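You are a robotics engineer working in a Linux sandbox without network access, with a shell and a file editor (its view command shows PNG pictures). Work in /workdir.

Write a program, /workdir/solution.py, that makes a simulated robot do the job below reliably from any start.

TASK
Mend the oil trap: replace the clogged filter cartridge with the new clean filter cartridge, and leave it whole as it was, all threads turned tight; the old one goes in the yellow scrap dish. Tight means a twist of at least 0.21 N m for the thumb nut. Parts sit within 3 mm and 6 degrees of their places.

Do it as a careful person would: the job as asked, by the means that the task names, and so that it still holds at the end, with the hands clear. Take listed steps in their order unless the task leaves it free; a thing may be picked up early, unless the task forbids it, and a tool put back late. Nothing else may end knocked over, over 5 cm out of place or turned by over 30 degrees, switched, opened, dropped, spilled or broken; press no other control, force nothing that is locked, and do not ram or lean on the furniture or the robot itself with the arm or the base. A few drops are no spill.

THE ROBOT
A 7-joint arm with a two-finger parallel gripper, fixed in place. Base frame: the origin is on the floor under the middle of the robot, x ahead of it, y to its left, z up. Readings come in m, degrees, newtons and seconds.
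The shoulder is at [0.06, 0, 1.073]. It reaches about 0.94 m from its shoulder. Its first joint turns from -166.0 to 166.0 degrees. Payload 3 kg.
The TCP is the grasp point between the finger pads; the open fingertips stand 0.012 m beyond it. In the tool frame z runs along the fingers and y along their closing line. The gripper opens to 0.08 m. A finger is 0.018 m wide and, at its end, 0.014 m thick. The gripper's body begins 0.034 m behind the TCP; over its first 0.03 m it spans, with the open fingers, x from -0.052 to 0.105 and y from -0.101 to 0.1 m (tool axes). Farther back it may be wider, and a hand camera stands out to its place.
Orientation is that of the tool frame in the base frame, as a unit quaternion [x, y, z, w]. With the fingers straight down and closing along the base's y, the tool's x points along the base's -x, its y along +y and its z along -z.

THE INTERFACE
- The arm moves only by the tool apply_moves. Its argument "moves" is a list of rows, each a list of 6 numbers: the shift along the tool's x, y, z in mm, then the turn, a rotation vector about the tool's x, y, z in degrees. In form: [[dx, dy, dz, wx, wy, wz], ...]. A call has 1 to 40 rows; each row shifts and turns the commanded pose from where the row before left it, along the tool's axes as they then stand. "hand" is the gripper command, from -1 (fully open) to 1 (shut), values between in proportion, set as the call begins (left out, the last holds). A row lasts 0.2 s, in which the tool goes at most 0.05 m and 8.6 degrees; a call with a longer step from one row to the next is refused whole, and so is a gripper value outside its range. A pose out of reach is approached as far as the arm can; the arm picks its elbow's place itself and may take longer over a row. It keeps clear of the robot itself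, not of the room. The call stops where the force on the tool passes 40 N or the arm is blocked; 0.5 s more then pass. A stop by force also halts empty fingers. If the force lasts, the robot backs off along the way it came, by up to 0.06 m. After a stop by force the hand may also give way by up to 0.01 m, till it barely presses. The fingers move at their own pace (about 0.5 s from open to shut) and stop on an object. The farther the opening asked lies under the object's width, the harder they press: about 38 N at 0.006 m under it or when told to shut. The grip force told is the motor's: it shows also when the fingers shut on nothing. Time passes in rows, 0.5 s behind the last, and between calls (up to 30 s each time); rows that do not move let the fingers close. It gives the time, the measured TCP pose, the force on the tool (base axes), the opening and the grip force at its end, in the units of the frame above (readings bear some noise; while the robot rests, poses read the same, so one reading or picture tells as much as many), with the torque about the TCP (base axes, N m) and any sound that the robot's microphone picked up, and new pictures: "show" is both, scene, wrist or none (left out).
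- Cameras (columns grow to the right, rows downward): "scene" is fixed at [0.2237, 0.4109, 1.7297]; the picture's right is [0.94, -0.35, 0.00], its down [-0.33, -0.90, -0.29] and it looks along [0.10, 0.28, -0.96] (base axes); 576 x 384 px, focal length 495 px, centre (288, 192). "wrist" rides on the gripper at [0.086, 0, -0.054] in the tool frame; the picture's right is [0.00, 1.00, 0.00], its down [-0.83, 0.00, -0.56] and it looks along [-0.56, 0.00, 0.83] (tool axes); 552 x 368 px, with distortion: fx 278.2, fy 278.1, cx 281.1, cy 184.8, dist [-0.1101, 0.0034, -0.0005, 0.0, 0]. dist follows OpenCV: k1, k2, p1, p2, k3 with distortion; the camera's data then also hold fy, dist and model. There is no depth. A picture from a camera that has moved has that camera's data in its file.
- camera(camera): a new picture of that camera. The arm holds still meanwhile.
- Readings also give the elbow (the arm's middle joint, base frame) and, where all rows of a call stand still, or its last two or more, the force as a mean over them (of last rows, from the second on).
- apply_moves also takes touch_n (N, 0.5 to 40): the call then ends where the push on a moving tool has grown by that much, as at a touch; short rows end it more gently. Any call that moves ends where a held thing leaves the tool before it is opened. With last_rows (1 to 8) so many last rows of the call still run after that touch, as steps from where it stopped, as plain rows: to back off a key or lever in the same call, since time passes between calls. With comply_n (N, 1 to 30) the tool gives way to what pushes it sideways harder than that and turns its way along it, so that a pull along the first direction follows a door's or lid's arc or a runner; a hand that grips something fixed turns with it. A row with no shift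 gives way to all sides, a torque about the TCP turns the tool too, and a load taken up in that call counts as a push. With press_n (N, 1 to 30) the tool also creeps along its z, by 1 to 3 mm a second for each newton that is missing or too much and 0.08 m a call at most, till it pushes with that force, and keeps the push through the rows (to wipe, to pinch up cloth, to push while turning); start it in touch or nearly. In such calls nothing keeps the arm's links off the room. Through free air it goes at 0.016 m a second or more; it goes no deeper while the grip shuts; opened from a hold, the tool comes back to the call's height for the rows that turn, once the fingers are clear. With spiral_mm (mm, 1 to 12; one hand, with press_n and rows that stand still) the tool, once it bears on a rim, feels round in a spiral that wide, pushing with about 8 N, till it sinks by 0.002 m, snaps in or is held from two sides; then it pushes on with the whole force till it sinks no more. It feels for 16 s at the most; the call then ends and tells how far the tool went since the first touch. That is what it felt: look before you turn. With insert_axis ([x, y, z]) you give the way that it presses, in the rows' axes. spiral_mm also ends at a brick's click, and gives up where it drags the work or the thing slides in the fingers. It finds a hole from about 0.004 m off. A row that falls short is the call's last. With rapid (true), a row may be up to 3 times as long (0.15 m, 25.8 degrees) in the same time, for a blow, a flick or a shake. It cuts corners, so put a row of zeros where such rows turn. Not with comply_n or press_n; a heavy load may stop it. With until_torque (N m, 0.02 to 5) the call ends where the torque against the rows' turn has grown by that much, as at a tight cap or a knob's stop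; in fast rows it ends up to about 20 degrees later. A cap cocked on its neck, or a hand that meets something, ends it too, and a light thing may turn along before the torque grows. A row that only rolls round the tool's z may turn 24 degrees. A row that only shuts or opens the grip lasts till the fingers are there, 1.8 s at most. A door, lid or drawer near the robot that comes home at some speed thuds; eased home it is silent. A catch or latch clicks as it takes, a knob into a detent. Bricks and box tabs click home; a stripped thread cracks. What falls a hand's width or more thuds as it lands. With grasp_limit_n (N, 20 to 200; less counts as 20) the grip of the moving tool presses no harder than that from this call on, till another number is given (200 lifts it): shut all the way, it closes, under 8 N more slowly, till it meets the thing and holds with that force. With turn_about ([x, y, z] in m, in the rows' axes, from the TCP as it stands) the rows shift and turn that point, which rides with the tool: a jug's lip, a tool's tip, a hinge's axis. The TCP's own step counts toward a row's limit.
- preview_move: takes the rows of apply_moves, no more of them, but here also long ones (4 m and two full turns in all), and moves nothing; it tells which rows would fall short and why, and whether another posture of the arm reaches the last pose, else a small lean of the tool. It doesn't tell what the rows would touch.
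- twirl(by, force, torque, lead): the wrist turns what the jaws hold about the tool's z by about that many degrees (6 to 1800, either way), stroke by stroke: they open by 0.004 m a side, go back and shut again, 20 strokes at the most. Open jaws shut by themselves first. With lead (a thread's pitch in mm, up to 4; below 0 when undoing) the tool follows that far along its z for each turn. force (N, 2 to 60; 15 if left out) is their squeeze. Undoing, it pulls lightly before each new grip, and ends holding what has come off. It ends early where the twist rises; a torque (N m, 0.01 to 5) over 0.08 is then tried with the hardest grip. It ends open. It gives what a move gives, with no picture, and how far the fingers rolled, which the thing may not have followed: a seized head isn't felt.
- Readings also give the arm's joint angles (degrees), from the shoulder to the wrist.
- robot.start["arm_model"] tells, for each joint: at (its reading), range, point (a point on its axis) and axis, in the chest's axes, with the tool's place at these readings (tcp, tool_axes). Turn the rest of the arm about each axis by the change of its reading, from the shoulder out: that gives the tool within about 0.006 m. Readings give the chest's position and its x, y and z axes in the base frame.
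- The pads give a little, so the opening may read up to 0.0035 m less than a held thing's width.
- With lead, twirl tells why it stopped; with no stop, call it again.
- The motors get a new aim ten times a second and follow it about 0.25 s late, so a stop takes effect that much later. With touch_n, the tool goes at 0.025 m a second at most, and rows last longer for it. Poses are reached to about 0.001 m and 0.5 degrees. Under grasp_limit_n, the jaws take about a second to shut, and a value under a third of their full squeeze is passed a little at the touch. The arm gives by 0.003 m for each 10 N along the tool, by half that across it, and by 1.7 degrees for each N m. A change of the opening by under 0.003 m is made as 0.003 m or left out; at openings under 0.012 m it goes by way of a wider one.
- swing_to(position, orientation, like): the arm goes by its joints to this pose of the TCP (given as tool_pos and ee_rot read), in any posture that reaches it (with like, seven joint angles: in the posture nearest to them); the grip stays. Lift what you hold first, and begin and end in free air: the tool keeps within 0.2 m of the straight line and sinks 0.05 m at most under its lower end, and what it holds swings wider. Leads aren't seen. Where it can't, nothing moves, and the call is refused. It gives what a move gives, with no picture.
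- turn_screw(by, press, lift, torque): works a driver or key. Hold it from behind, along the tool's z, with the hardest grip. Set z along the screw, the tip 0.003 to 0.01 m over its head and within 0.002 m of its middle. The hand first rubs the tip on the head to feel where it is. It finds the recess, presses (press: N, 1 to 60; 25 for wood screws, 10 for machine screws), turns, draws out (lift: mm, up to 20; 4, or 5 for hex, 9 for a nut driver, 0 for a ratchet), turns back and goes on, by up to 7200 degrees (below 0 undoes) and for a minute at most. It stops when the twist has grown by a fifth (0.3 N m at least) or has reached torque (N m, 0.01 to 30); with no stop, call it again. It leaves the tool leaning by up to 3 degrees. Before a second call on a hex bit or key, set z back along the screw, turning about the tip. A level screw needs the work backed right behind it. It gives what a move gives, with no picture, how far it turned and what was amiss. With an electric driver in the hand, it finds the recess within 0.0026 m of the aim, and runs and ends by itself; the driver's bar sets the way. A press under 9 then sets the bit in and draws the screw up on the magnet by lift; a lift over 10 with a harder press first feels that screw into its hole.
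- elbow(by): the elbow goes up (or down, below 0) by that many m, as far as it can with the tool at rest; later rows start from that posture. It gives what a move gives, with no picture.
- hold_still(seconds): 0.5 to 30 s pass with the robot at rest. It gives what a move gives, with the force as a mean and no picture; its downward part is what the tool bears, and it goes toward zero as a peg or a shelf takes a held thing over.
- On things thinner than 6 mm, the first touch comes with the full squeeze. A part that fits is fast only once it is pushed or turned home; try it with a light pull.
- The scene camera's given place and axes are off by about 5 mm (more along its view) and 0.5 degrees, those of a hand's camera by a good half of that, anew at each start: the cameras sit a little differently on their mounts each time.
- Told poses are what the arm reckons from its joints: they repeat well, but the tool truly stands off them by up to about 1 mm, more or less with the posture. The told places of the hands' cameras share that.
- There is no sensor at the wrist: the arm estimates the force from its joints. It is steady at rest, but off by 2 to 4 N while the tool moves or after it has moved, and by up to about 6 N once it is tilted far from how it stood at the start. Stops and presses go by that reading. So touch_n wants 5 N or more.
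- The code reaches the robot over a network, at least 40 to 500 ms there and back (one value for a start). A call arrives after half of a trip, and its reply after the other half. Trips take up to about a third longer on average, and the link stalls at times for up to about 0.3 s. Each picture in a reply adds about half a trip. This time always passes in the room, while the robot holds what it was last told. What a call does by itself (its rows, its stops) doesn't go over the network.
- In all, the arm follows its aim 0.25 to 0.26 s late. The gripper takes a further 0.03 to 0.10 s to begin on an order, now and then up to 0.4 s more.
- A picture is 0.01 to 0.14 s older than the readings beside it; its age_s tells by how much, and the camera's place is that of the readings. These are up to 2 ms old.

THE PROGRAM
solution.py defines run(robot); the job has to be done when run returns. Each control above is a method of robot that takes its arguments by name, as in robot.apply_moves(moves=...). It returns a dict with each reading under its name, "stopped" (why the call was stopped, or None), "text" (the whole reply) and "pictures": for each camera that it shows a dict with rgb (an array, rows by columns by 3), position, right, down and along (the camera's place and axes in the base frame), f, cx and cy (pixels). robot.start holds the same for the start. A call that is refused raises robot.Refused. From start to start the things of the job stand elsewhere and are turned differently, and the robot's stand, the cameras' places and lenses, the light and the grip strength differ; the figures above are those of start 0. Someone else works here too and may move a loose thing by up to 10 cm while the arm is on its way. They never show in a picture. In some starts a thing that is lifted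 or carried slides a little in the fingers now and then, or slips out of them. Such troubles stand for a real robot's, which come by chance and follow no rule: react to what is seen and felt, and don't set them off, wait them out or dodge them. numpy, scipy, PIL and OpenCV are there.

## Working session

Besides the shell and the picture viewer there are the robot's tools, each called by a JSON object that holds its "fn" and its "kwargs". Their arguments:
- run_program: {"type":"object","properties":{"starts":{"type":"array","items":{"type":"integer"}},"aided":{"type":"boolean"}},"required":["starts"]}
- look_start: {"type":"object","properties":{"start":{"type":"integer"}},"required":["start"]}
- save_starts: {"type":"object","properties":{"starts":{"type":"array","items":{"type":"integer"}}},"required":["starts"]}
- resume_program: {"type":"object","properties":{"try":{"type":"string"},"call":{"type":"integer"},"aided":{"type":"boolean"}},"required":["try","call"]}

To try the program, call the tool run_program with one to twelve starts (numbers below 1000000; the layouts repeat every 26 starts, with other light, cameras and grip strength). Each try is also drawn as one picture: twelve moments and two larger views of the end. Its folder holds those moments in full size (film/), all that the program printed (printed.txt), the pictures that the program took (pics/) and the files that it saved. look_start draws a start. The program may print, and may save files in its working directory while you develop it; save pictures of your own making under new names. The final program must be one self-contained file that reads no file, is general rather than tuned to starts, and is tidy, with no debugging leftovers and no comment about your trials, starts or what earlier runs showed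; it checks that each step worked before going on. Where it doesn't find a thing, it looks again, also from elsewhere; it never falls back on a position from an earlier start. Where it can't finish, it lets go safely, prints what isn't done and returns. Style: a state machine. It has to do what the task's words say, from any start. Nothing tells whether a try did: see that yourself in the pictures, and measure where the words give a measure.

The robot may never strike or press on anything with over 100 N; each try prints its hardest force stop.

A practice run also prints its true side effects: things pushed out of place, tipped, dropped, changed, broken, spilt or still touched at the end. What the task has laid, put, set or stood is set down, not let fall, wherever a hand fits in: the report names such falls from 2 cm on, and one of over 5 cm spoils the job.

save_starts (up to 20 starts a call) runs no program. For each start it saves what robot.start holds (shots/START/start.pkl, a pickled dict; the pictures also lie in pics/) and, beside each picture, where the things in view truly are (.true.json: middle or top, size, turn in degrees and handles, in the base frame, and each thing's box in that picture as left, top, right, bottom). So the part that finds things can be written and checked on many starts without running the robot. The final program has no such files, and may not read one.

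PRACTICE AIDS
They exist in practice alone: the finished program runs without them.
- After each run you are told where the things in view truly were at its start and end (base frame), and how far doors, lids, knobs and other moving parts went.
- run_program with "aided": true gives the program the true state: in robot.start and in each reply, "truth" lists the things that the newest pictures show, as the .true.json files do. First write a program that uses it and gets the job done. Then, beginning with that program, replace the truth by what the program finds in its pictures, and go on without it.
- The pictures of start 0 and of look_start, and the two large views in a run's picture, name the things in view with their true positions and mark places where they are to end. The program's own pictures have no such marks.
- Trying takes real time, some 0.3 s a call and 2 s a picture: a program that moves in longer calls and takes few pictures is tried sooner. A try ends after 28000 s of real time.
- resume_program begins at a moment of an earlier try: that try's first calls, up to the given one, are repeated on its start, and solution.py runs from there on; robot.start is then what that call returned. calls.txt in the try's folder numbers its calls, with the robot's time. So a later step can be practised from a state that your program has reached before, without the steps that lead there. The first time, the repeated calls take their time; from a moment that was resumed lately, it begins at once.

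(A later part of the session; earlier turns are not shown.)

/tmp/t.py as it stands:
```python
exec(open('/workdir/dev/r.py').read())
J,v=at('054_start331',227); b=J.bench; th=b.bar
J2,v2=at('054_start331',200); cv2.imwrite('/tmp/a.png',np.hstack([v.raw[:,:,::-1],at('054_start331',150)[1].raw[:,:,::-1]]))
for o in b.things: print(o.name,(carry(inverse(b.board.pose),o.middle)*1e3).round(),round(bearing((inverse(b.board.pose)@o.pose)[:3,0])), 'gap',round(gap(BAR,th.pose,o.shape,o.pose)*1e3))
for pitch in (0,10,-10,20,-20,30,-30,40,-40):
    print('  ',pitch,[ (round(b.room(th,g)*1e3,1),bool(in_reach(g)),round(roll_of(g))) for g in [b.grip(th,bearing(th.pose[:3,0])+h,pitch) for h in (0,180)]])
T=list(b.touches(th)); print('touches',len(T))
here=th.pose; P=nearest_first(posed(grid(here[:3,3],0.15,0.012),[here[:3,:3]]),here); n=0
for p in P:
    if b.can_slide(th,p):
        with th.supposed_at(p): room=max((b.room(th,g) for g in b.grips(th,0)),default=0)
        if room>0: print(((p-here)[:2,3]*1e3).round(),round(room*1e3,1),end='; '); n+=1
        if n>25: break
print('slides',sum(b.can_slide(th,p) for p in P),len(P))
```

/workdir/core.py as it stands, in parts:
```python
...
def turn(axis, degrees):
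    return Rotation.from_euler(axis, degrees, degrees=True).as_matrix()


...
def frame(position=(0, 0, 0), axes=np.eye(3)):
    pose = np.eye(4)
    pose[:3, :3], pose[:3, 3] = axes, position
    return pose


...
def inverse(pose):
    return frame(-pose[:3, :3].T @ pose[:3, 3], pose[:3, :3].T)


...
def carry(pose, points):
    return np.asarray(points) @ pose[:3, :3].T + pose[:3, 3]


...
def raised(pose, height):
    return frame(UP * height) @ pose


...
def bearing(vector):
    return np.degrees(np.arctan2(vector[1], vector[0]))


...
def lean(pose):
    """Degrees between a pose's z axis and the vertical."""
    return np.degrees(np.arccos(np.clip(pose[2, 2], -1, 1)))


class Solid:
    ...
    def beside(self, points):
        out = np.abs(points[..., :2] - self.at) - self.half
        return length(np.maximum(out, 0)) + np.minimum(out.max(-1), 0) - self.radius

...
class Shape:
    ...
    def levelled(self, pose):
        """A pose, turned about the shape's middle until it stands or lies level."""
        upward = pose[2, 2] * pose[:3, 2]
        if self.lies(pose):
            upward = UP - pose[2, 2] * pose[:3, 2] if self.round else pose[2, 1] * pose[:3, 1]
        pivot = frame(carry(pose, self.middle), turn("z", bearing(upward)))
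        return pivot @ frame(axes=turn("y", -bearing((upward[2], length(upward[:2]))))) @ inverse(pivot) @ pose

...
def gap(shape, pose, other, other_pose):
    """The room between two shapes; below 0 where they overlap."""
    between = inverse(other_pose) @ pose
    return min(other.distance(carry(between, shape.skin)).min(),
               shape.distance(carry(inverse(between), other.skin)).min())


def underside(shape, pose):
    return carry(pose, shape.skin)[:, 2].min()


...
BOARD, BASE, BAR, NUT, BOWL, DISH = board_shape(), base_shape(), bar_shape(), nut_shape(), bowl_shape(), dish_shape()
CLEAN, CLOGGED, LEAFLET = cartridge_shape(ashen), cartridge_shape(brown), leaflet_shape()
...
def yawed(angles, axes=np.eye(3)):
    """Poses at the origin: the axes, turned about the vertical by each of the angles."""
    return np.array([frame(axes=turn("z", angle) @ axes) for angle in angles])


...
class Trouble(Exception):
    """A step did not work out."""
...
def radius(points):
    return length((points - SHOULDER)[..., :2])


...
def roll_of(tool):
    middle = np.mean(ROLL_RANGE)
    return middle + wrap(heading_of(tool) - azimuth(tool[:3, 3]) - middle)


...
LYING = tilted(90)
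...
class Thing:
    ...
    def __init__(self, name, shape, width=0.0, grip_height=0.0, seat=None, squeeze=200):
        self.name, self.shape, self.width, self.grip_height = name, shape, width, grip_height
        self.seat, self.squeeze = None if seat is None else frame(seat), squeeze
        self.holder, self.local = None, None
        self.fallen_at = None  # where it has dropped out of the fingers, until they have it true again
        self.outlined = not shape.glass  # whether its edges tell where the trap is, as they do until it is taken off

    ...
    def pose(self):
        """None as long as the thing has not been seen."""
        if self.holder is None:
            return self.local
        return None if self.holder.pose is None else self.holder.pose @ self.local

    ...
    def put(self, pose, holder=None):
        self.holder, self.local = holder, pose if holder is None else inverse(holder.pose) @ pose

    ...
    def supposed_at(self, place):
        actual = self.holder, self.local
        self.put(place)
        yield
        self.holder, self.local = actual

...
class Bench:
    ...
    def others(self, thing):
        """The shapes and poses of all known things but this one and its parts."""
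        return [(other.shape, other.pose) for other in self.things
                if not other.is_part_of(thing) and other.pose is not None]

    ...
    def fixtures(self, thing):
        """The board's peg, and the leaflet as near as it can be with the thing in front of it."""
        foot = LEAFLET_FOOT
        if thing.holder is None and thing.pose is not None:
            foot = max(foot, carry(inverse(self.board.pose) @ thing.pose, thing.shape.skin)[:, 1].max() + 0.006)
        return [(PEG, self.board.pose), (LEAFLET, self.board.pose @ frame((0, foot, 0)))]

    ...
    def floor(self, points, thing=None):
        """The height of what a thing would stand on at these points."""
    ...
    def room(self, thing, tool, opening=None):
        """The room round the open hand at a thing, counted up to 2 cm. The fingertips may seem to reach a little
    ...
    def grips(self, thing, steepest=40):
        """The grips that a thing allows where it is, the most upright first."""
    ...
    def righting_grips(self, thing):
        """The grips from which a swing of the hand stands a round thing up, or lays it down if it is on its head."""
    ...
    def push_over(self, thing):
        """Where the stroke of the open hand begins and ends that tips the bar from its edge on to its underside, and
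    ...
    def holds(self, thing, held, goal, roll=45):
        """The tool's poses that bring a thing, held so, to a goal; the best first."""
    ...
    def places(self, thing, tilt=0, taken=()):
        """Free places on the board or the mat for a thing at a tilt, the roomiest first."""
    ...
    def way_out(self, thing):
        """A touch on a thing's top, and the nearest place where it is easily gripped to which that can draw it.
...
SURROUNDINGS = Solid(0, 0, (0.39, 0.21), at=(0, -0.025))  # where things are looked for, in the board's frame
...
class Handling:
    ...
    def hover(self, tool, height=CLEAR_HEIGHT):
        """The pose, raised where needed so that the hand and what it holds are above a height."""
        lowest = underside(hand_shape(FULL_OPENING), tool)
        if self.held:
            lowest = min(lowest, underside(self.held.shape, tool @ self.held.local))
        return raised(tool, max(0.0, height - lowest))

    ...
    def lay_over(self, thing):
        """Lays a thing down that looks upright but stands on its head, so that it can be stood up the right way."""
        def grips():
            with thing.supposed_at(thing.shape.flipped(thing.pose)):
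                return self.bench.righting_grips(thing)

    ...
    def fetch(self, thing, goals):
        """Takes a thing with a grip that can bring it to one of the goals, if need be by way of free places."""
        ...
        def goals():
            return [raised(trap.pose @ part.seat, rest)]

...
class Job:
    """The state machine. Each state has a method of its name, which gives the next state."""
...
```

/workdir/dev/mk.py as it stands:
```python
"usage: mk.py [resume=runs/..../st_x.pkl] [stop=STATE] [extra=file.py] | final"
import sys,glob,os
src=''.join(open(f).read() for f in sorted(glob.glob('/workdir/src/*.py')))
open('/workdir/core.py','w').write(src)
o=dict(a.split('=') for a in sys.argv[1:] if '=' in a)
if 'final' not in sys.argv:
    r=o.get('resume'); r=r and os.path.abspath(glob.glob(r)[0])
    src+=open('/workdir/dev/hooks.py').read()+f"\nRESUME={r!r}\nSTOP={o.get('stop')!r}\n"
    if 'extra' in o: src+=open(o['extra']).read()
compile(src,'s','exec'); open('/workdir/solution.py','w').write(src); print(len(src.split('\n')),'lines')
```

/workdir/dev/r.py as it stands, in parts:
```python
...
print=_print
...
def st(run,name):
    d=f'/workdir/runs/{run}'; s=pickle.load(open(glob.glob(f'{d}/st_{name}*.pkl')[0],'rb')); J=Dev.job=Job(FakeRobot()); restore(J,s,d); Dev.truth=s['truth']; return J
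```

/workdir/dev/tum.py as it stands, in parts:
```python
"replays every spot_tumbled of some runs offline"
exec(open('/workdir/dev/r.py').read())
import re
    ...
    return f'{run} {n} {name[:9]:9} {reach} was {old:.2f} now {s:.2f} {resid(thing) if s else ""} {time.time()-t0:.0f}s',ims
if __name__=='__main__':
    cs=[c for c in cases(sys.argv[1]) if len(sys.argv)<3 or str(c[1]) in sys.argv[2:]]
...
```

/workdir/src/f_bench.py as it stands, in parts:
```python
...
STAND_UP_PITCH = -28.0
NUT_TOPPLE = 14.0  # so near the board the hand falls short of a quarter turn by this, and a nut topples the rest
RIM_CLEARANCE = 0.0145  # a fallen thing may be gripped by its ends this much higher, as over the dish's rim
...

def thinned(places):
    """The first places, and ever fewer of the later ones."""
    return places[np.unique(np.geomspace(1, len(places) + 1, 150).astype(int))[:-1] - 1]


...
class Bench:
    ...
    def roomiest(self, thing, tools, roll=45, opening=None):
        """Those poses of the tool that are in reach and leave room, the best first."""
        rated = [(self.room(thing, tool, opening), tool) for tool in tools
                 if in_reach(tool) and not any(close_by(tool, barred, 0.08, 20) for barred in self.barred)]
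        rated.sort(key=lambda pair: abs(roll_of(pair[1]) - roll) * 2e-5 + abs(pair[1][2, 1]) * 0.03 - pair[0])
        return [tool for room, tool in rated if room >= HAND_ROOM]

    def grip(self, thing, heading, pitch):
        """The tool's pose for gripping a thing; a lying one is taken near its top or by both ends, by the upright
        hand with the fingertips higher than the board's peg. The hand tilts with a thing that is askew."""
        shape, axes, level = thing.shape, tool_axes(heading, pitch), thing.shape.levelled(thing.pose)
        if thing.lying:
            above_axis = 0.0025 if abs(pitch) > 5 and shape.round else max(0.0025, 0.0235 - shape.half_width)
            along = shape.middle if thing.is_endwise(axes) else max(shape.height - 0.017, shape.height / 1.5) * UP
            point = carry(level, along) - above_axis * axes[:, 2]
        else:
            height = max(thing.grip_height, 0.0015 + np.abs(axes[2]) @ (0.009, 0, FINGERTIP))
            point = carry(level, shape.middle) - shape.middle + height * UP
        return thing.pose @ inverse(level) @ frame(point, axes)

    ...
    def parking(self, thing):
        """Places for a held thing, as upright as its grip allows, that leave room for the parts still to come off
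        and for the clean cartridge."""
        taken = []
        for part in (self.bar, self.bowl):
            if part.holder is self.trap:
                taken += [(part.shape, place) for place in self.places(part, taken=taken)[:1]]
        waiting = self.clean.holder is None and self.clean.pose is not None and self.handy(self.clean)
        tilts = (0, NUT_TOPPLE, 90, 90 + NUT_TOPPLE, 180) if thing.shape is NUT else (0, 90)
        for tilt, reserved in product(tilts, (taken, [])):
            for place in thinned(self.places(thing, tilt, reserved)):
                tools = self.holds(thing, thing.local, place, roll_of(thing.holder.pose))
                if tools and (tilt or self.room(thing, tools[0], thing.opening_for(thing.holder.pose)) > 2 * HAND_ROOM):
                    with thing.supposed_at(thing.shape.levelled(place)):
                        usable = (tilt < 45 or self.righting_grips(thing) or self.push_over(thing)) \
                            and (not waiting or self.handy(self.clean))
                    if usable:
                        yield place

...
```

```bash
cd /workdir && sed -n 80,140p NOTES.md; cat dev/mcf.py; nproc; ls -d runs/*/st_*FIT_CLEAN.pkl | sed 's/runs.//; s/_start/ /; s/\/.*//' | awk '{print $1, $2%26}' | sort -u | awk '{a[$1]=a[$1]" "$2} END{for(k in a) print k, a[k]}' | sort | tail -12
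```

```text
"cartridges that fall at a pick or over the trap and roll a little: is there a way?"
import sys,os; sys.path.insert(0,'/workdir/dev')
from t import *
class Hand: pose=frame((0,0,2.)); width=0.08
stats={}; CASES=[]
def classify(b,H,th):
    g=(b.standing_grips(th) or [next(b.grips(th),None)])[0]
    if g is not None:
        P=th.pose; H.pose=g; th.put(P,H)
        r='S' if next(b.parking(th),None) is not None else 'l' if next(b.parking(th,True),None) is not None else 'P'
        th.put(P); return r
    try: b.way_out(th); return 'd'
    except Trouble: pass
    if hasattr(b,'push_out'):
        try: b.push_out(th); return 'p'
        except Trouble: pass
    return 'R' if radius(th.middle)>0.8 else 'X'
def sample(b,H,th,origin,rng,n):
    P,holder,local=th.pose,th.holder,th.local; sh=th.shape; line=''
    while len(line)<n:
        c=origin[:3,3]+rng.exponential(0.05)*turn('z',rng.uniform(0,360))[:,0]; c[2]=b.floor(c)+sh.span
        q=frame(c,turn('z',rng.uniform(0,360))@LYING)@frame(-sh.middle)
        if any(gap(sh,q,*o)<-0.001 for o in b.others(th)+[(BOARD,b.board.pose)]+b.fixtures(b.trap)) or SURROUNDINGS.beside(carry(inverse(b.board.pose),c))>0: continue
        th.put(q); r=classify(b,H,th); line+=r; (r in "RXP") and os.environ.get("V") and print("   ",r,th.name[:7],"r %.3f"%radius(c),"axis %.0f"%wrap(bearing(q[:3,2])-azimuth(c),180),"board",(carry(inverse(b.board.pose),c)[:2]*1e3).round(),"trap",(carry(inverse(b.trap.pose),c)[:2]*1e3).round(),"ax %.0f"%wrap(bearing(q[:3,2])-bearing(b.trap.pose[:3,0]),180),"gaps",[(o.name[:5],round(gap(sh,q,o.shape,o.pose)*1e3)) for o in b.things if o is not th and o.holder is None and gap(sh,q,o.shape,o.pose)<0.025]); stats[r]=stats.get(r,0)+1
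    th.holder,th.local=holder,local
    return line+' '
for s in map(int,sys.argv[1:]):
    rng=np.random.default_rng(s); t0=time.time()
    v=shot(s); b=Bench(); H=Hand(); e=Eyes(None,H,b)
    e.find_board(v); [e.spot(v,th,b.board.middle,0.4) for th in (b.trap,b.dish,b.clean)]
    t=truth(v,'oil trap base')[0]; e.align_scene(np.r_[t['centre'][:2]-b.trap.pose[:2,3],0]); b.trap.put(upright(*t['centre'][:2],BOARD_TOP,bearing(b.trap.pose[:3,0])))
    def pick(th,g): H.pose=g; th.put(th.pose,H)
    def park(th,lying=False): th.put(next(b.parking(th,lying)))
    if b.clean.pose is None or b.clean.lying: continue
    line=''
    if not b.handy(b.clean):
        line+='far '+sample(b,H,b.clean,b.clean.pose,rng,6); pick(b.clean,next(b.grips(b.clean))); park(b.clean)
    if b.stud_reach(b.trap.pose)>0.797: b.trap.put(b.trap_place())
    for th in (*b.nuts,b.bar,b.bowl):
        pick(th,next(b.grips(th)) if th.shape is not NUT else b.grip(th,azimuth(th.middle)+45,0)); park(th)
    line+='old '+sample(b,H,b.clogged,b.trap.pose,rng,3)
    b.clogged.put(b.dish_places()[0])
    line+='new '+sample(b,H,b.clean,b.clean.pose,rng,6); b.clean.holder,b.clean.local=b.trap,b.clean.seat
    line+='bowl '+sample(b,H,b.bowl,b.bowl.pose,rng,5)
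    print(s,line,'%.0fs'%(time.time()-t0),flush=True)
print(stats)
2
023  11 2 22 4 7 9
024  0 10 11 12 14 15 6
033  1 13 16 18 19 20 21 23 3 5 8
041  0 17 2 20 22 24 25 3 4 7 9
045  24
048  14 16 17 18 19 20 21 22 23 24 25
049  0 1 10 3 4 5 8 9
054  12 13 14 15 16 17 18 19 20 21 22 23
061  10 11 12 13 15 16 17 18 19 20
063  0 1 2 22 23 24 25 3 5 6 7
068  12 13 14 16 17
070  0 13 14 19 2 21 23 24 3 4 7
```

```bash
cd /workdir
cat > dev/chain.py <<'E'
"planner-level MC of the whole recovery chain: chain.py part n layouts.."
exec(open('/workdir/dev/r.py').read())
def states(name='FIT_CLEAN'):
    out={}
    for f in sorted(glob.glob(f'/workdir/runs/0[4-7]*/st_*_{name}.pkl'),reverse=True):
        run=f.split('/')[-2]
        if glob.glob(f'/workdir/runs/{run}/st_*RECOVER.pkl') and not run.startswith('070_start312'):
            if min(glob.glob(f'/workdir/runs/{run}/st_*RECOVER.pkl'))<f: continue
        f=min(glob.glob(f'/workdir/runs/{run}/st_*_{name}.pkl'))
        out.setdefault(int(run.split('start')[1])%26,(run,os.path.basename(f)[3:-4]))
    return out
class Mock(Handling):
    line=''
    def pick(self,thing,grips=None):
        if self.held is thing: return
        g=next(iter((grips or (lambda:self.bench.grips(thing)))()),None)
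        if g is None: raise Trouble('X')
        self.arm.pose=g; thing.put(thing.pose,self.arm)
        if not thing.awry: thing.fallen_at=None
        self.arm.pose=self.hover(g)
    def set_down(self,thing,goals,target=None):
        ways=((goal,tool) for goal in goals() for tool in self.bench.holds(thing,thing.local,goal,roll_of(self.arm.pose))[:1])
        goal,tool=next(ways,(None,None))
        if goal is None: raise Trouble('P')
        self.line+='%d>'%round(lean(goal)); p=thing.shape.levelled(goal); thing.put(p); thing.put(raised(p,self.bench.floor(thing.middle)-underside(thing.shape,p)))
    def drag(self,thing):
        w=self.bench.way_out(thing)
        if w is None: raise Trouble('R' if radius(thing.middle)>0.8 else 'X')
        thing.put(w[1]); self.line+='d>'
    def tip_over(self,thing):
        thing.put(self.bench.push_over(thing)[2]); self.line+='t>'
def trial(J,th,pose):
    b,H=J.bench,J.handling; H.__class__=Mock; H.line=''
    saved=[(t,t.holder,t.local,t.fallen_at) for t in b.things]; tool=H.arm.pose
    th.put(pose); th.fallen_at=pose
    try: H.fetch(th,b.dish_places if th is b.clogged else lambda:[b.trap.pose@th.seat]); r='ok'
    except Trouble as e: r=str(e)
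    for t,h,l,f in saved: t.holder,t.local,t.fallen_at=h,l,f
    H.arm.pose=tool
    return H.line,r
def fallen_pose(b,th,origin,rng,spread=0.05):
    sh=th.shape
    while True:
        c=origin[:3,3]+rng.exponential(spread)*turn('z',rng.uniform(0,360))[:,0]; c[2]=b.floor(c)+sh.span
        q=frame(c,turn('z',rng.uniform(0,360))@LYING)@frame(-sh.middle)
        if any(gap(sh,q,*o)<-0.001 for o in b.others(th)+[(BOARD,b.board.pose)]+b.fixtures(b.trap)) or SURROUNDINGS.beside(carry(inverse(b.board.pose),c))>0: continue
        return q
def load(lay,part):
    J=st(*states()[lay]); b=J.bench
    for t in b.things:
        if not hasattr(t,'fallen_at'): t.fallen_at=None
    if part=='bowl': b.clean.holder,b.clean.local=b.trap,b.clean.seat
    return J,b,getattr(b,part)
if __name__=='__main__':
    part,n=sys.argv[1],int(sys.argv[2]); stats={}
    for lay in (list(map(int,sys.argv[3:])) or sorted(states())):
        J,b,th=load(lay,part); rng=np.random.default_rng(lay); out=[]; t0=time.time()
        for i in range(n):
            l,r=trial(J,th,fallen_pose(b,th,th.pose,rng)); out.append(l+r); stats[r]=stats.get(r,0)+1
        print(lay,states()[lay][0],' '.join(out),'%.0fs'%(time.time()-t0),flush=True)
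    print(stats)
E
(timeout 560 python3 dev/chain.py clean 6 > /tmp/c1.txt 2>&1 &) ; timeout 560 python3 dev/chain.py bowl 6 > /tmp/c2.txt 2>&1; sleep 5; cat /tmp/c1.txt /tmp/c2.txt
```

```text
0 070_start312 90>0>ok 90>0>ok P 90>0>ok P 90>0>ok 35s
1 063_start365 90>0>ok 0>ok 90>0>ok 90>0>ok 90>0>ok 0>ok 21s
2 070_start314 0>ok 0>ok 90>0>ok 90>0>ok 90>0>ok 0>ok 12s
3 070_start393 0>ok 90>0>ok 0>ok 90>0>ok 90>0>ok 90>0>ok 18s
4 070_start368 90>0>ok 90>0>ok 0>ok 0>ok 0>ok 90>0>ok 13s
5 063_start369 0>ok 0>ok 0>ok 0>ok 90>0>ok 90>0>ok 14s
6 063_start370 90>0>ok d>90>0>ok 0>ok 0>ok 90>0>ok 90>0>ok 23s
7 070_start33 90>0>ok 90>0>ok P 90>0>ok 90>0>ok P 37s
9 041_start35 R 0>ok 90>0>ok 90>0>ok 90>0>ok 90>0>ok 15s
10 061_start348 90>0>ok 90>0>ok 90>0>ok 0>ok d>90>0>ok X 23s
11 061_start349 90>0>ok 0>ok 0>ok 90>0>ok 90>0>ok 90>0>ok 23s
12 061_start350 90>0>ok 0>ok 90>0>ok 90>0>ok 90>0>ok 0>ok 19s
13 070_start403 0>ok 90>0>ok 90>0>ok d>90>0>ok 0>ok 90>0>ok 26s
14 070_start300 R 90>0>ok 90>0>ok 0>ok R 90>0>ok 12s
15 061_start353 90>0>ok 90>0>ok 90>0>ok 0>ok 90>0>ok 0>ok 40s
16 061_start354 90>0>ok 90>0>ok 90>0>ok 0>ok 90>0>ok 90>0>ok 21s
17 061_start355 90>0>ok 90>0>ok 0>ok 0>ok 0>ok 0>ok 39s
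0 070_start312 90>0>ok 0>ok 0>ok 0>ok 90>0>ok 0>ok 11s
1 063_start365 0>ok 0>ok 0>ok 90>0>ok 90>0>ok 0>ok 12s
2 070_start314 0>ok 0>ok d>90>0>ok 0>ok 90>0>ok 90>0>ok 12s
3 070_start393 90>0>ok R 90>0>ok 90>0>ok 90>0>ok 0>ok 16s
4 070_start368 0>ok 90>0>ok 0>ok 90>0>ok 90>0>ok 0>ok 13s
5 063_start369 0>ok d>90>0>ok d>90>0>ok 90>0>ok 0>ok 0>ok 15s
6 063_start370 90>0>ok 0>ok X 0>ok 0>ok 90>0>ok 37s
7 070_start33 0>ok 0>ok 0>ok 90>0>ok 0>ok 0>ok 9s
9 041_start35 0>ok 90>0>ok 90>0>ok d>90>0>ok 0>ok 90>0>ok 16s
10 061_start348 0>ok 0>ok 90>0>ok 90>0>ok 0>ok 90>0>ok 14s
11 061_start349 0>ok 0>ok 0>ok 0>ok 90>0>ok 0>ok 10s
12 061_start350 90>0>ok 90>0>ok 0>ok 0>ok 0>ok X 15s
13 070_start403 0>ok 0>ok d>0>ok 0>ok 90>0>ok 90>0>ok 12s
14 070_start300 0>ok 0>ok 0>ok 90>0>ok 0>ok 90>0>ok 11s
15 061_start353 90>0>ok 0>ok 90>0>ok 0>ok 90>0>ok 0>ok 14s
16 061_start354 90>0>ok d>90>0>ok 90>0>ok d>90>0>ok 90>0>ok 90>0>ok 26s
17 061_start355 d>90>0>ok 0>ok 0>ok 0>ok 0>ok 90>0>ok 12s
18 061_start356 90>0>ok 0>ok 90>0>ok 0>ok 90>0>ok 0>ok 13s
19 070_start331 90>0>ok 0>ok X 90>0>ok 0>ok 90>0>ok 12s
20 061_start358 90>0>ok d>90>0>ok 0>ok 90>0>ok d>90>0>ok 0>ok 20s
21 070_start307 90>0>ok 90>0>ok 90>0>ok 0>ok 90>0>ok 90>0>ok 19s
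22 063_start360 90>0>ok 90>0>ok 90>0>ok 90>0>ok 90>0>ok 90>0>ok 19s
23 063_start361 90>0>ok 0>ok 0>ok 90>0>ok 90>0>ok 0>ok 13s
24 070_start388 0>ok 90>0>ok 0>ok 90>0>ok 0>ok 90>0>ok 14s
25 063_start363 90>0>ok d>90>0>ok 90>0>ok 90>0>ok 90>0>ok 90>0>ok 24s
{'ok': 146, 'R': 1, 'X': 3}
```

```bash
cd /workdir && cat > /tmp/e.py <<'E'
import sys; sys.path.insert(0,'dev')
from ed import *
import re
s=open('src/f_bench.py').read()
s=s.replace('NUT_TOPPLE = 14.0  # so near the board the hand falls short of a quarter turn by this, and a nut topples the rest',
 'TOPPLE = 14.0  # a hand that is short of room leaves out this much of a quarter turn, and the thing topples the rest')
s=s.replace('NUT_TOPPLE','TOPPLE')
s=s.replace('''        if thing.lying:
            return self.roomiest(thing, [self.grip(thing, bearing(-level[:3, 2]), STAND_UP_PITCH)])
''','''        if thing.lying:
            grips = [self.grip(thing, bearing(-level[:3, 2]), STAND_UP_PITCH + short) for short in (0, TOPPLE)]
            return self.roomiest(thing, grips[:1]) or self.roomiest(thing, grips[1:] * (thing is self.clean))
''')
s=s.replace('''        tilts = (0, TOPPLE, 90, 90 + TOPPLE, 180) if thing.shape is NUT else (0, 90)
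''','''        tilts = {NUT: (0, TOPPLE, 90, 90 + TOPPLE, 180), CLEAN: (0, TOPPLE, 90)}.get(thing.shape, (0, 90))
''')
open('src/f_bench.py','w').write(s)
E
python3 /tmp/e.py; grep -n TOPPLE src/*.py
(timeout 560 python3 dev/chain.py clean 6 0 18 19 20 21 > /tmp/c1.txt 2>&1 &) ; timeout 560 python3 dev/chain.py clean 6 7 22 23 24 25 > /tmp/c2.txt 2>&1; sleep 15; cat /tmp/c1.txt /tmp/c2.txt
```

```text
src/f_bench.py:10:TOPPLE = 14.0  # a hand that is short of room leaves out this much of a quarter turn, and the thing topples the rest
src/f_bench.py:249:            grips = [self.grip(thing, bearing(-level[:3, 2]), STAND_UP_PITCH + short) for short in (0, TOPPLE)]
src/f_bench.py:251:        pitch = STAND_UP_PITCH + 90 - TOPPLE * (thing.shape is NUT)
src/f_bench.py:331:        tilts = {NUT: (0, TOPPLE, 90, 90 + TOPPLE, 180), CLEAN: (0, TOPPLE, 90)}.get(thing.shape, (0, 90))
0 070_start312 90>0>ok 90>0>ok 90>14>ok 90>0>ok 90>14>ok 90>0>ok 91s
18 061_start356 90>0>ok 90>0>ok 90>14>ok 0>ok 0>ok 90>0>ok 50s
19 070_start331 90>0>ok 90>0>ok 90>0>ok 0>ok 90>0>ok 90>0>ok 41s
20 061_start358 14>ok 90>0>ok 0>ok 90>0>ok 14>ok 90>0>ok 35s
19 070_start331 90>0>ok 90>0>ok 90>0>ok 0>ok 90>0>ok 90>0>ok 35s
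20 061_start358 90>0>ok 90>0>ok 0>ok 90>0>ok 90>0>ok 90>0>ok 36s
7 070_start33 90>0>ok 90>0>ok 90>14>ok 90>0>ok 90>0>ok 14>ok 77s
22 063_start360 90>0>ok 90>0>ok 90>0>ok 90>0>ok 90>0>ok 90>0>ok 69s
23 063_start361 14>ok 0>ok 0>ok 90>0>ok 90>0>ok 0>ok 25s
24 070_start388 90>0>ok 90>0>ok 0>ok 90>0>ok 0>ok 90>0>ok 32s
25 063_start363 90>14>ok 90>14>ok 0>ok 0>ok 90>14>ok 0>ok 35s
{'ok': 30}
```

```bash
cd /workdir && pkill -f chain.py; python3 dev/mk.py resume=runs/070_start312/st_221_FIT_CLEAN.pkl stop=FIT_BAR; tail -5 solution.py; sed -n 215,226p runs/070_start312/calls.txt | cut -c1-150
```

```text
2386 lines
    if 'file' not in k: log('PRINT', *a)
    _print(*a, **k)

RESUME='/workdir/runs/070_start312/st_221_FIT_CLEAN.pkl'
STOP='FIT_BAR'
215 441.4 s apply_moves
216 441.6 s camera
217 445.2 s apply_moves
218 445.3 s camera
219 451.0 s apply_moves
220 451.2 s camera
221 461.2 s apply_moves
222 462.3 s apply_moves
223 465.4 s apply_moves
224 465.5 s camera
225 466.4 s apply_moves
226 472.5 s apply_moves
```

{"fn": "resume_program", "kwargs": {"try": "070_start312", "call": 221, "aided": true}}

```text
start 312: the program ran to its end; ended at 559 s after 16 calls; force stops 0; side effects: none; picture: runs/071_start312/film.png
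truly, at the start (base frame, m): oil trap base middle [0.326, 0.672, 0.787], turned 18.0 degrees; clean filter cartridge middle [0.593, 0.614, 0.739], turned 86.0 degrees; trap bowl middle [0.326, 0.672, 0.788], turned 18.0 degrees; clamp bar middle [0.326, 0.672, 0.827], turned 18.0 degrees; thumb nut middle [0.273, 0.654, 0.84], turned 18.0 degrees; thumb nut middle [0.379, 0.689, 0.84], turned 18.0 degrees; clogged filter cartridge middle [0.326, 0.672, 0.78], turned 18.0 degrees; yellow scrap dish top [0.12, 0.785, 0.732], turned 0.0 degrees
truly, at the end (base frame, m): oil trap base middle [0.326, 0.673, 0.787], turned 19.0 degrees; clean filter cartridge middle [0.152, 0.692, 0.746], turned 179.0 degrees; trap bowl middle [0.12, 0.595, 0.761], turned 44.0 degrees; clamp bar middle [0.399, 0.575, 0.734], turned 0.0 degrees; thumb nut middle [0.089, 0.666, 0.735], turned -74.0 degrees; thumb nut middle [0.531, 0.583, 0.735], turned -120.0 degrees; clogged filter cartridge middle [0.119, 0.784, 0.757], turned 36.0 degrees; yellow scrap dish top [0.12, 0.785, 0.732], turned 0.0 degrees; scrap dish middle [0.12, 0.785, 0.74], turned 0.0 degrees; parts board middle [0.31, 0.705, 0.727], turned 0.0 degrees; purple face towel middle [-0.126, 0.8, 0.743], its own corners [[-0.204, 0.728, 0.728], [-0.047, 0.722, 0.739], [-0.055, 0.864, 0.753], [-0.182, 0.816, 0.763]], 29% lying open; white towel dish middle [-0.125, 0.8, 0.74], turned 0.0 degrees; oil trap leaflet middle [0.357, 1.018, 0.853], turned -13.0 degrees
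Trying to fit the clean cartridge: the clean cartridge cannot be brought to its place as it is held.
Trying to fit the clean cartridge: the clean cartridge cannot be brought to its place as it is held.
Trying to fit the clean cartridge: the clean cartridge cannot be brought to its place as it is held.
Trying to fit the clean cartridge: the clean cartridge cannot be brought to its place as it is held.
Trying to fit the clean cartridge: the clean cartridge cannot be brought to its place as it is held.
Not done: fit the clean cartridge; gather the fallen parts; fit the bowl; fit the clamp bar; screw on the thumb nuts; tighten the thumb nuts; put the trap back; check the work.
calls 237 sim 559s real 157s cpu 55s
```

```bash
cd /workdir && cat > /tmp/d312.py <<'E'
exec(open('/workdir/dev/r.py').read())
J=st('070_start312','229_FIT')
b=J.bench; c=b.clean
P=b.places(c,90)
T=set(np.unique(np.geomspace(1, len(P) + 1, 150).astype(int))[:-1] - 1)
for i,p in enumerate(P):
    with c.supposed_at(c.shape.levelled(p)):
        g=b.righting_grips(c); m=c.middle; br=bearing(c.pose[:3,2]); rm=g and b.room(c,g[0])
    if g:
        tools=b.holds(c,c.local,p,roll_of(J.arm.pose))
        ts=[t for t in p@yawed(np.array([0, 180]) - bearing(c.local[1]))@inverse(c.local) if lean(t)>90]
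        print(i,'T' if i in T else ' ',m*1000,round(br),len(tools),round(rm*1000), round(lean(g[0])),round(roll_of(g[0])),round(roll_of(ts[0])),round(1000*b.room(c,ts[0],0.052)))
E
python3 /tmp/d312.py
```

```text
56   [199.69 583.83 746.54] 0 1 6 166 104 -75 8
59   [169.69 663.83 746.54] 30 1 6 166 130 -49 8
97   [169.69 663.83 746.54] 15 1 8 166 115 -64 10
128 T [199.69 593.83 746.54] -60 0 10 152 44 224 -7
198   [169.69 653.83 746.54] 45 1 7 166 145 -34 8
203   [159.69 663.83 746.54] 75 1 8 166 174 -6 8
221   [199.69 593.83 746.54] 0 1 7 166 104 -75 8
278   [199.69 583.83 746.54] 15 1 8 166 119 -60 8
345   [149.69 663.83 746.54] 75 1 7 166 173 -7 8
346   [199.69 573.83 746.54] 0 1 7 166 105 -75 8
390   [209.69 583.83 746.54] -75 0 6 152 30 210 -7
415   [149.69 663.83 746.54] 60 1 7 166 158 -21 8
429   [159.69 663.83 746.54] 15 1 7 166 114 -65 8
444   [159.69 663.83 746.54] 30 1 5 166 129 -50 5
465   [169.69 653.83 746.54] 30 1 8 166 130 -49 8
469   [569.69 513.83 738.54] 0 1 5 166 135 -44 20
496   [189.69 673.83 746.54] -165 1 6 166 -65 116 7
514   [229.69 583.83 746.54] -150 1 11 166 -44 136 19
550   [179.69 643.83 746.54] 45 1 6 166 146 -33 8
591   [169.69 653.83 746.54] 15 1 6 166 115 -64 8
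630   [149.69 663.83 746.54] 15 0 5 166 113 -66 -2
643   [189.69 583.83 746.54] 0 1 12 166 103 -76 8
658   [189.69 603.83 746.54] 0 1 7 166 103 -77 8
668   [179.69 633.83 746.54] 45 1 5 166 146 -33 8
669   [159.69 653.83 746.54] 45 1 11 166 144 -35 8
682   [169.69 643.83 746.54] 45 1 11 166 145 -34 8
684   [189.69 593.83 746.54] 0 1 11 166 103 -76 8
688   [189.69 573.83 746.54] 0 1 14 166 104 -76 8
743   [199.69 673.83 746.54] -165 1 7 166 -64 117 12
757   [159.69 673.83 746.54] 75 1 10 166 174 -6 8
769   [149.69 673.83 746.54] 75 1 11 166 173 -7 8
823   [189.69 593.83 746.54] -60 0 7 152 43 223 -7
828   [229.69 593.83 746.54] -150 1 11 166 -45 136 11
858   [169.69 643.83 746.54] 30 1 9 166 130 -49 8
878   [159.69 653.83 746.54] 75 1 5 166 174 -6 6
913   [139.69 673.83 746.54] 75 1 7 166 172 -8 7
919   [189.69 593.83 746.54] 15 1 8 166 118 -61 8
959   [149.69 673.83 746.54] 60 1 6 166 158 -22 7
1009   [159.69 653.83 746.54] 30 1 8 166 129 -50 8
1012   [149.69 653.83 746.54] 60 1 5 166 158 -21 8
1114   [229.69 743.83 746.54] 180 1 6 166 -78 103 8
1132   [229.69 753.83 746.54] -165 0 8 166 -63 118 4
1142   [219.69 743.83 746.54] 180 1 6 166 -79 102 16
1153   [229.69 753.83 746.54] -30 0 10 166 73 -106 20
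1158   [219.69 733.83 746.54] 180 1 15 166 -78 102 16
1174   [229.69 753.83 746.54] -90 0 8 166 13 193 5
1177   [239.69 753.83 746.54] -30 0 9 166 74 -105 14
1180   [229.69 753.83 746.54] -45 0 10 166 58 -121 20
1197   [219.69 733.83 746.54] -165 0 8 166 -63 117 4
1208 T [219.69 743.83 746.54] -15 0 8 166 88 -92 14
1213   [239.69 753.83 746.54] -45 0 10 166 59 -120 20
1216   [209.69 723.83 746.54] 180 1 17 166 -79 102 20
1221   [219.69 723.83 746.54] -165 1 6 166 -63 118 7
1222   [219.69 733.83 746.54] -15 0 5 166 88 -92 11
1232   [219.69 743.83 746.54] -75 0 6 166 27 208 5
1234   [229.69 743.83 746.54] -30 0 9 166 73 -106 16
1238   [229.69 733.83 746.54] 180 1 8 166 -78 103 6
1254   [239.69 753.83 746.54] -90 0 9 166 14 194 7
1255   [219.69 743.83 746.54] -165 1 9 166 -63 117 6
1262   [219.69 753.83 746.54] -15 0 8 166 88 -92 18
1265   [249.69 753.83 746.54] -60 0 6 166 45 -135 20
1269   [209.69 733.83 746.54] 180 1 16 166 -79 102 20
1279   [209.69 733.83 746.54] -15 0 10 166 87 -92 20
1285   [219.69 743.83 746.54] -30 0 10 166 73 -107 20
1287   [249.69 753.83 746.54] -45 0 10 166 60 -120 19
1294   [219.69 753.83 746.54] -75 0 6 166 27 208 6
1300   [229.69 743.83 746.54] -90 0 6 166 13 194 8
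1305   [219.69 743.83 746.54] -45 0 5 166 58 -122 20
1306   [219.69 753.83 746.54] -165 1 14 166 -64 117 10
1319   [209.69 743.83 746.54] 180 1 6 166 -79 101 20
1328   [219.69 753.83 746.54] -30 0 10 166 73 -107 20
1329   [259.69 753.83 746.54] -60 0 6 166 45 -134 20
1343   [259.69 753.83 746.54] -45 0 9 166 60 -119 14
1345   [249.69 753.83 746.54] -105 1 8 166 -1 180 13
1348   [219.69 753.83 746.54] -45 0 10 166 58 -122 18
1356   [219.69 753.83 746.54] -150 1 6 166 -49 132 9
```

```bash
cd /workdir && cat > /tmp/e.py <<'E'
s=open('src/f_bench.py').read()
s=s.replace('''def thinned(places):
    """The first places, and ever fewer of the later ones."""
    return places[np.unique(np.geomspace(1, len(places) + 1, 150).astype(int))[:-1] - 1]
''','''def thinned(places, count):
    """At most so many of the places: the first ones, and ever fewer of the later ones."""
    return places[np.unique(np.geomspace(1, len(places) + 1, count).astype(int))[:-1] - 1]
''')
s=s.replace('''        for tilt, reserved in product(tilts, (taken, [])):
            for place in thinned(self.places(thing, tilt, reserved)):
''','''        for tilt, reserved in product(tilts, [taken, []] if taken else [[]]):
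            for place in thinned(self.places(thing, tilt, reserved), 1500 if tilt % 180 else 150):
''')
open('src/f_bench.py','w').write(s)
E
python3 /tmp/e.py; cat > /tmp/d312.py <<'E'
import sys; sys.argv=['x']; __name__='x'
exec(open('/workdir/dev/chain.py').read())
J=st('070_start312','221_FIT')
t=time.time(); print(trial(J,J.bench.clean,J.bench.clean.pose),time.time()-t)
E
python3 /tmp/d312.py;  python3 dev/mk.py resume=runs/070_start312/st_221_FIT_CLEAN.pkl stop=FIT_BAR
```

```text
('90>14>', 'ok') 7.937070846557617
2386 lines
```

{"fn": "resume_program", "kwargs": {"try": "070_start312", "call": 221, "aided": true}}

```text
start 312: the program ran to its end; ended at 594 s after 62 calls; force stops 0; side effects: none; picture: runs/072_start312/film.png
truly, at the start (base frame, m): oil trap base middle [0.326, 0.672, 0.787], turned 18.0 degrees; clean filter cartridge middle [0.593, 0.614, 0.739], turned 86.0 degrees; trap bowl middle [0.326, 0.672, 0.788], turned 18.0 degrees; clamp bar middle [0.326, 0.672, 0.827], turned 18.0 degrees; thumb nut middle [0.273, 0.654, 0.84], turned 18.0 degrees; thumb nut middle [0.379, 0.689, 0.84], turned 18.0 degrees; clogged filter cartridge middle [0.326, 0.672, 0.78], turned 18.0 degrees; yellow scrap dish top [0.12, 0.785, 0.732], turned 0.0 degrees
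truly, at the end (base frame, m): oil trap base middle [0.326, 0.673, 0.787], turned 19.0 degrees; clean filter cartridge middle [0.326, 0.673, 0.78], turned 86.0 degrees; trap bowl middle [0.326, 0.673, 0.788], turned 79.0 degrees; clamp bar middle [0.399, 0.575, 0.734], turned 0.0 degrees; thumb nut middle [0.089, 0.666, 0.735], turned -74.0 degrees; thumb nut middle [0.531, 0.583, 0.735], turned -120.0 degrees; clogged filter cartridge middle [0.119, 0.784, 0.757], turned 36.0 degrees; yellow scrap dish top [0.12, 0.785, 0.732], turned 0.0 degrees; parts board middle [0.31, 0.705, 0.727], turned 0.0 degrees; scrap dish middle [0.12, 0.785, 0.74], turned 0.0 degrees; oil trap leaflet middle [0.357, 1.018, 0.853], turned -13.0 degrees; yellow toner plug middle [0.634, 0.742, 0.726], turned -180.0 degrees; yellow toner plug middle [0.656, 0.802, 0.726], turned 180.0 degrees; purple toner plug middle [0.677, 0.742, 0.726], turned -180.0 degrees; purple toner plug middle [0.698, 0.802, 0.726], turned 180.0 degrees; red toner plug middle [0.719, 0.742, 0.726], turned -180.0 degrees
calls 283 sim 593s real 142s cpu 12s
```

```bash
cd /workdir && W=220 dev/lg 072_start312 221 262 all; cat dev/drop2.py
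```

```text
[221 0] ===== FIT_CLEAN
[222 462] . apply 1 [0. 0. 0. 0. 0. 0.] {'hand': -0.3, gl: 200} -> [132.8 692.1 890.4] F [-0.3, 1.9, -4.1] w 0.0517
[223 466] . apply 12 [-25.8 -11.9 10.5 0.3 0.1 -87.9] {} -> [162.3 701.3 879.1] F [-1.9, 2.0, -2.8] w 0.0517
[224 466] spot clean cartridge 1.20 [1.2] err [ 0.1 0.8 -0.5] tilt 90.0/90
[225 467] . apply 1 [ 0.2 -0.6 0. -0. -0.1 0.7] {} -> [163.1 700.6 879. ] F [-2.6, 2.1, -2.4] w 0.0517
[226 473] . apply 27 [ -0.3 -0.1 128.1 -0. -0.1 -0. ] {'touch_n': 11} -> [163.4 701. 752. ] F [-0.3, 2.2, -4.0] w 0.0517
[228 474] . apply 1 [0. 0. 0. 0. 0. 0.] {'hand': 1.0, gl: 25} -> [163.5 701. 752.2] F [-0.2, 2.2, -3.9] w 0.037
[228 474] clasp clean cartridge w 0.037 err [ 0.3 1. -0.5] tilt 90.0/90 tool-err [-1. -0.3 0.5] local [33. -0.1 5.8]
[229 483] . apply 19 [ 52. -100.6 -140.5 -0.2 0.1 89.1] {} -> [206.9 583. 892.8] F [0.5, 3.1, -3.3] w 0.0365
[230 483] see_held clean cartridge None [1.01, 1.16, 1.17] err [0.4 0.1 0.5] tilt 89.1/90 tool-err [-0.4 0.1 -0.5] local [32.4 0.1 5.8]
[231 484] . apply 1 [ 0.1 0.3 -0. -0.1 0.8 -0.4] {} -> [207.1 583.4 892.6] F [-0.2, 3.5, -2.4] w 0.0365
[232 491] . apply 36 [ -2.6 0. 149.8 0.1 -0. 0.1] {'touch_n': 7} -> [207.4 583.6 752.1] F [0.6, 1.1, -0.5] w 0.0365 ["stopped in row 34: the force on the tool changed by as much as was asked; the commanded pose now lies 
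[232 491] lower clean cartridge above 0.4 err [ 1.9 -0.3 -0.1] tilt 90.1/90 tool-err [-1.9 -0.3 0.1] local [32.4 0.1 5.8]
[233 492] . apply 1 [0. 0. 0. 0. 0. 0.] {'hand': -0.3, gl: 200} -> [207.4 583.6 752. ] F [0.7, 1.5, -1.1] w 0.0515
[234 494] . apply 7 [ 2.3 0.3 -128.1 0. 0. 0. ] {} -> [206.9 584.2 880.1] F [-1.3, 2.5, -4.0] w 0.0515
[235 494] spot clean cartridge 1.17 [1.17] err [ 0.7 -0.2 -0.5] tilt 90.0/90
[235 494] let_go clean cartridge err [ 0.7 -0.2 -0.5] tilt 90.0/90
[236 496] . apply 1 [0. 0. 0. 0. 0. 0.] {'hand': -0.3, gl: 200} -> [206.9 584.2 880.1] F [-1.2, 2.5, -4.1] w 0.0515
[237 501] . apply 25 [ 1.8 -0.5 -1.9 -20.1 -14.8 -177.4] {} -> [207.7 581.1 882.4] F [0.1, 0.6, -2.4] w 0.0515
[238 501] spot clean cartridge 1.16 [1.16] err [ 0.3 0.5 -0.5] tilt 90.0/90
[239 502] . apply 1 [-0.4 -0.4 0.1 -0.1 -0.1 -0.1] {} -> [207.6 581.1 882.3] F [-0.1, 0.6, -2.8] w 0.0515
[240 509] . apply 28 [ 32. -0.1 129.3 -0.1 -0.1 -0.1] {'touch_n': 11} -> [207.3 581.3 748.9] F [-0.8, 1.6, -0.9] w 0.0515
[242 510] . apply 1 [0. 0. 0. 0. 0. 0.] {'hand': 1.0, gl: 25} -> [207.2 581.2 748.8] F [-0.8, 1.4, -1.2] w 0.0367
[242 510] clasp clean cartridge w 0.0367 err [-0.9 0.3 -0.5] tilt 90.0/90 tool-err [-0.7 -0.3 0.7] local [-33.5 -0.8 10.6]
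[243 518] . apply 20 [ 36.6 86.3 -130.6 10.2 76.5 -27.3] {} -> [301. 514.8 907.1] F [2.1, 2.0, -3.0] w 0.0367
[244 518] see_held clean cartridge None [0.85, 1.37, 1.37] err [ 0.4 0.8 -0.6] tilt 13.7/14 tool-err [-0.2 -0.5 0.9] local [-33.1 -1.4 10.2]
[245 519] . apply 1 [-0.2 0.6 -0.3 0. -0.3 0.2] {} -> [300.5 514.8 906.9] F [1.9, 2.0, -2.9] w 0.0367
[246 526] . apply 38 [-138.9 -4.1 74.3 -0.1 -0. -0.1] {'touch_n': 7} -> [300. 513.1 757.7] F [-0.4, 1.3, -1.8] w 0.0367 ["stopped in row 36: the force on the tool changed by as much as was asked; the commanded pose now l
[246 526] lower clean cartridge above -0.8 err [ 0.3 0.1 -1. ] tilt 14.0/14 tool-err [-0.7 0. 0.8] local [-33.1 -1.4 10.2]
[247 528] !! TRUE clean cartridge in hand [ -6.3 2.5 -5.3 -14. ] [0.294, 0.507, 0.745] 0 142.0
[247 528] . apply 1 [0. 0. 0. 0. 0. 0.] {'hand': -0.3, gl: 200} -> [300. 513.1 757.7] F [0.0, 1.6, -2.8] w 0.0517
[248 530] !! TRUE clean cartridge at rest [ -5.7 -6.8 -3.7 -14. ] [0.294, 0.507, 0.745] 0 142.0
[248 530] . apply 7 [117. 3.5 -62.8 -0. 0. -0. ] {} -> [300.3 513.5 890.7] F [0.4, 1.1, -2.6] w 0.0517
[249 530] spot clean cartridge 1.48 [0.38, 1.48] err [ 0.2 0.5 -0. ]
[249 530] let_go clean cartridge err [ 0.2 0.5 -0. ]
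[250 532] . apply 1 [0. 0. 0. 0. 0. 0.] {'hand': -0.3, gl: 200} -> [300.3 513.5 890.6] F [0.4, 1.2, -2.6] w 0.0517
[251 536] . apply 21 [ -7.7 6.3 5.9 -47.6 -63. 82.8] {} -> [294. 507.8 880. ] F [-1.7, 1.7, -2.8] w 0.0517
[252 536] spot clean cartridge 1.39 [1.39] err [ 0.1 0.6 -0. ]
[253 538] . apply 1 [ 0. 0. 0. 0.1 0. -0.1] {} -> [294.9 507. 880.1] F [-1.6, 1.4, -2.9] w 0.0517
[254 543] . apply 25 [ -0.4 0.1 119.1 0.1 -0. -0. ] {'touch_n': 11} -> [294.6 507.6 759.9] F [-1.2, 1.5, -1.1] w 0.0517
[256 545] . apply 1 [0. 0. 0. 0. 0. 0.] {'hand': 1.0, gl: 25} -> [294.7 507.5 760. ] F [-1.2, 1.7, -1.1] w 0.0381
[256 545] clasp clean cartridge w 0.0381 err [ 0.9 -0.9 0. ] tool-err [ 1.1 -0.5 -0. ] local [ 0.5 0.1 40. ]
[257 549] . apply 15 [-161. -18.3 -147.3 0.2 0.1 56.6] {} -> [325.6 672.8 908.4] F [-0.6, 2.4, -1.4] w 0.0381
[258 549] see_held clean cartridge None [0.97, 1.0, 1.0] err [-0.3 -0.1 0.5] tilt 0.8/0 tool-err [ 0.3 0.2 -0.5] local [-0.3 0.1 40.9]
[258 549] spot oil trap 1.18 [1.18] err [ 0. -0.4 -0.5] dyaw -0.4
[259 550] . apply 1 [ 0.1 -0.4 0. -0.1 0.7 0. ] {} -> [326.2 671.8 907.4] F [-1.8, 1.4, -1.5] w 0.0381
[260 554] . apply 18 [-1. 0.6 83.8 -0.1 0.1 0.1] {'touch_n': 11} -> [326.8 673.1 824.4] F [0.3, 2.9, -2.2] w 0.0381
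[261 554] see_held clean cartridge None [0.96, 0.96] err [-0.2 0.1 0.4] tilt 0.2/1 tool-err [ 0.1 0.2 -0.4] local [-0.3 0.1 40. ]
[261 554] spot oil trap 1.14 [1.14] err [-0.4 -0.3 -0.5] dyaw -0.4
[262 555] . apply 1 [ 0.6 0.5 0. -0. -0.1 -0.1] {} -> [326.4 672.4 824.7] F [0.1, 3.1, -2.6] w 0.0381

# practice only: lets go during carries, to exercise the recovery; the nuts are only set on, not screwed down
DROPS=[]; _go=Arm.go; RNG=[]
def go(s,*poses,step=0.035):
    job=Dev.job; held=job.handling.held; b=job.bench
    if not RNG: RNG.append(np.random.default_rng(int(abs(sum(job.robot.start['joint angles']))*10)+int(job.robot.start['pictures']['scene']['rgb'].sum())%9973))
    rng=RNG[0]
    if held and held is not b.trap and job.state is job.step and len(DROPS)<6 and job.step not in DROPS:
        rows=s.rows_through(poses,step)
        if len(rows)>6 and len(poses)>1 and rng.random()<{NUT:0.35,BAR:0.75,BOWL:0.15,CLOGGED:0.7,CLEAN:0.4}[held.shape]:
            DROPS.append(job.step); _go(s,poses[0]); here=s.aim
            goal=blend(here,frame(poses[-1][:3,3],here[:3,:3]),rng.choice([0,rng.uniform(0,1),rng.uniform(0,1)]) if held is not b.clogged else rng.uniform(0.5,1))
            with suppress(Trouble): _go(s,drawn_in(goal))
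            a=rng.uniform(0,6.28); t=rng.uniform(0,7 if held.shape in (NUT,BAR) else 3)
            tilt=[0,0,0,t*np.cos(a),t*np.sin(a)*(0.5 if held.shape is BAR else 1),0]
            s.send([tilt]*3); s.send([STILL],hand=-1); job.robot.hold_still(seconds=2); job.eyes.view('scene')
            I=inverse(b.trap.pose)
            print('DROPPED',held.name,'over',(carry(I,held.middle)*1e3).round(),'->',*[f"{(carry(I,t['centre'])*1e3).round()} tilt {t['tilt']}" for t in Dev.truth if t['name']==TRUE[held.name]])
            s.send([[-x for x in tilt]]*3); raise Trouble('let go')
    return _go(s,*poses,step=step)
Arm.go=go
_down=Threads.run_down
def run_down(s,nut,h):
    if any(t['name']=='thumb nut' and t['tilt']>90 and length(nut.middle-t['centre'])<0.02 for t in Dev.truth): print('FLIPPED NUT'); _down(s,nut,h)
Threads.run_down=run_down
```

```bash
cd /workdir
cat > dev/flip.py <<'E'

# practice only: stands the bowl on its head before it is fitted
_gather=Job.gather; FLIPS=[]
def gather(s):
    if not FLIPS:
        FLIPS.append(1); s.handling.lay_over(s.bench.bowl); print('LAID OVER')
    return _gather(s)
Job.gather=gather
E
python3 dev/mk.py stop=FIT_BAR extra=dev/flip.py
```

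```text
2394 lines
```

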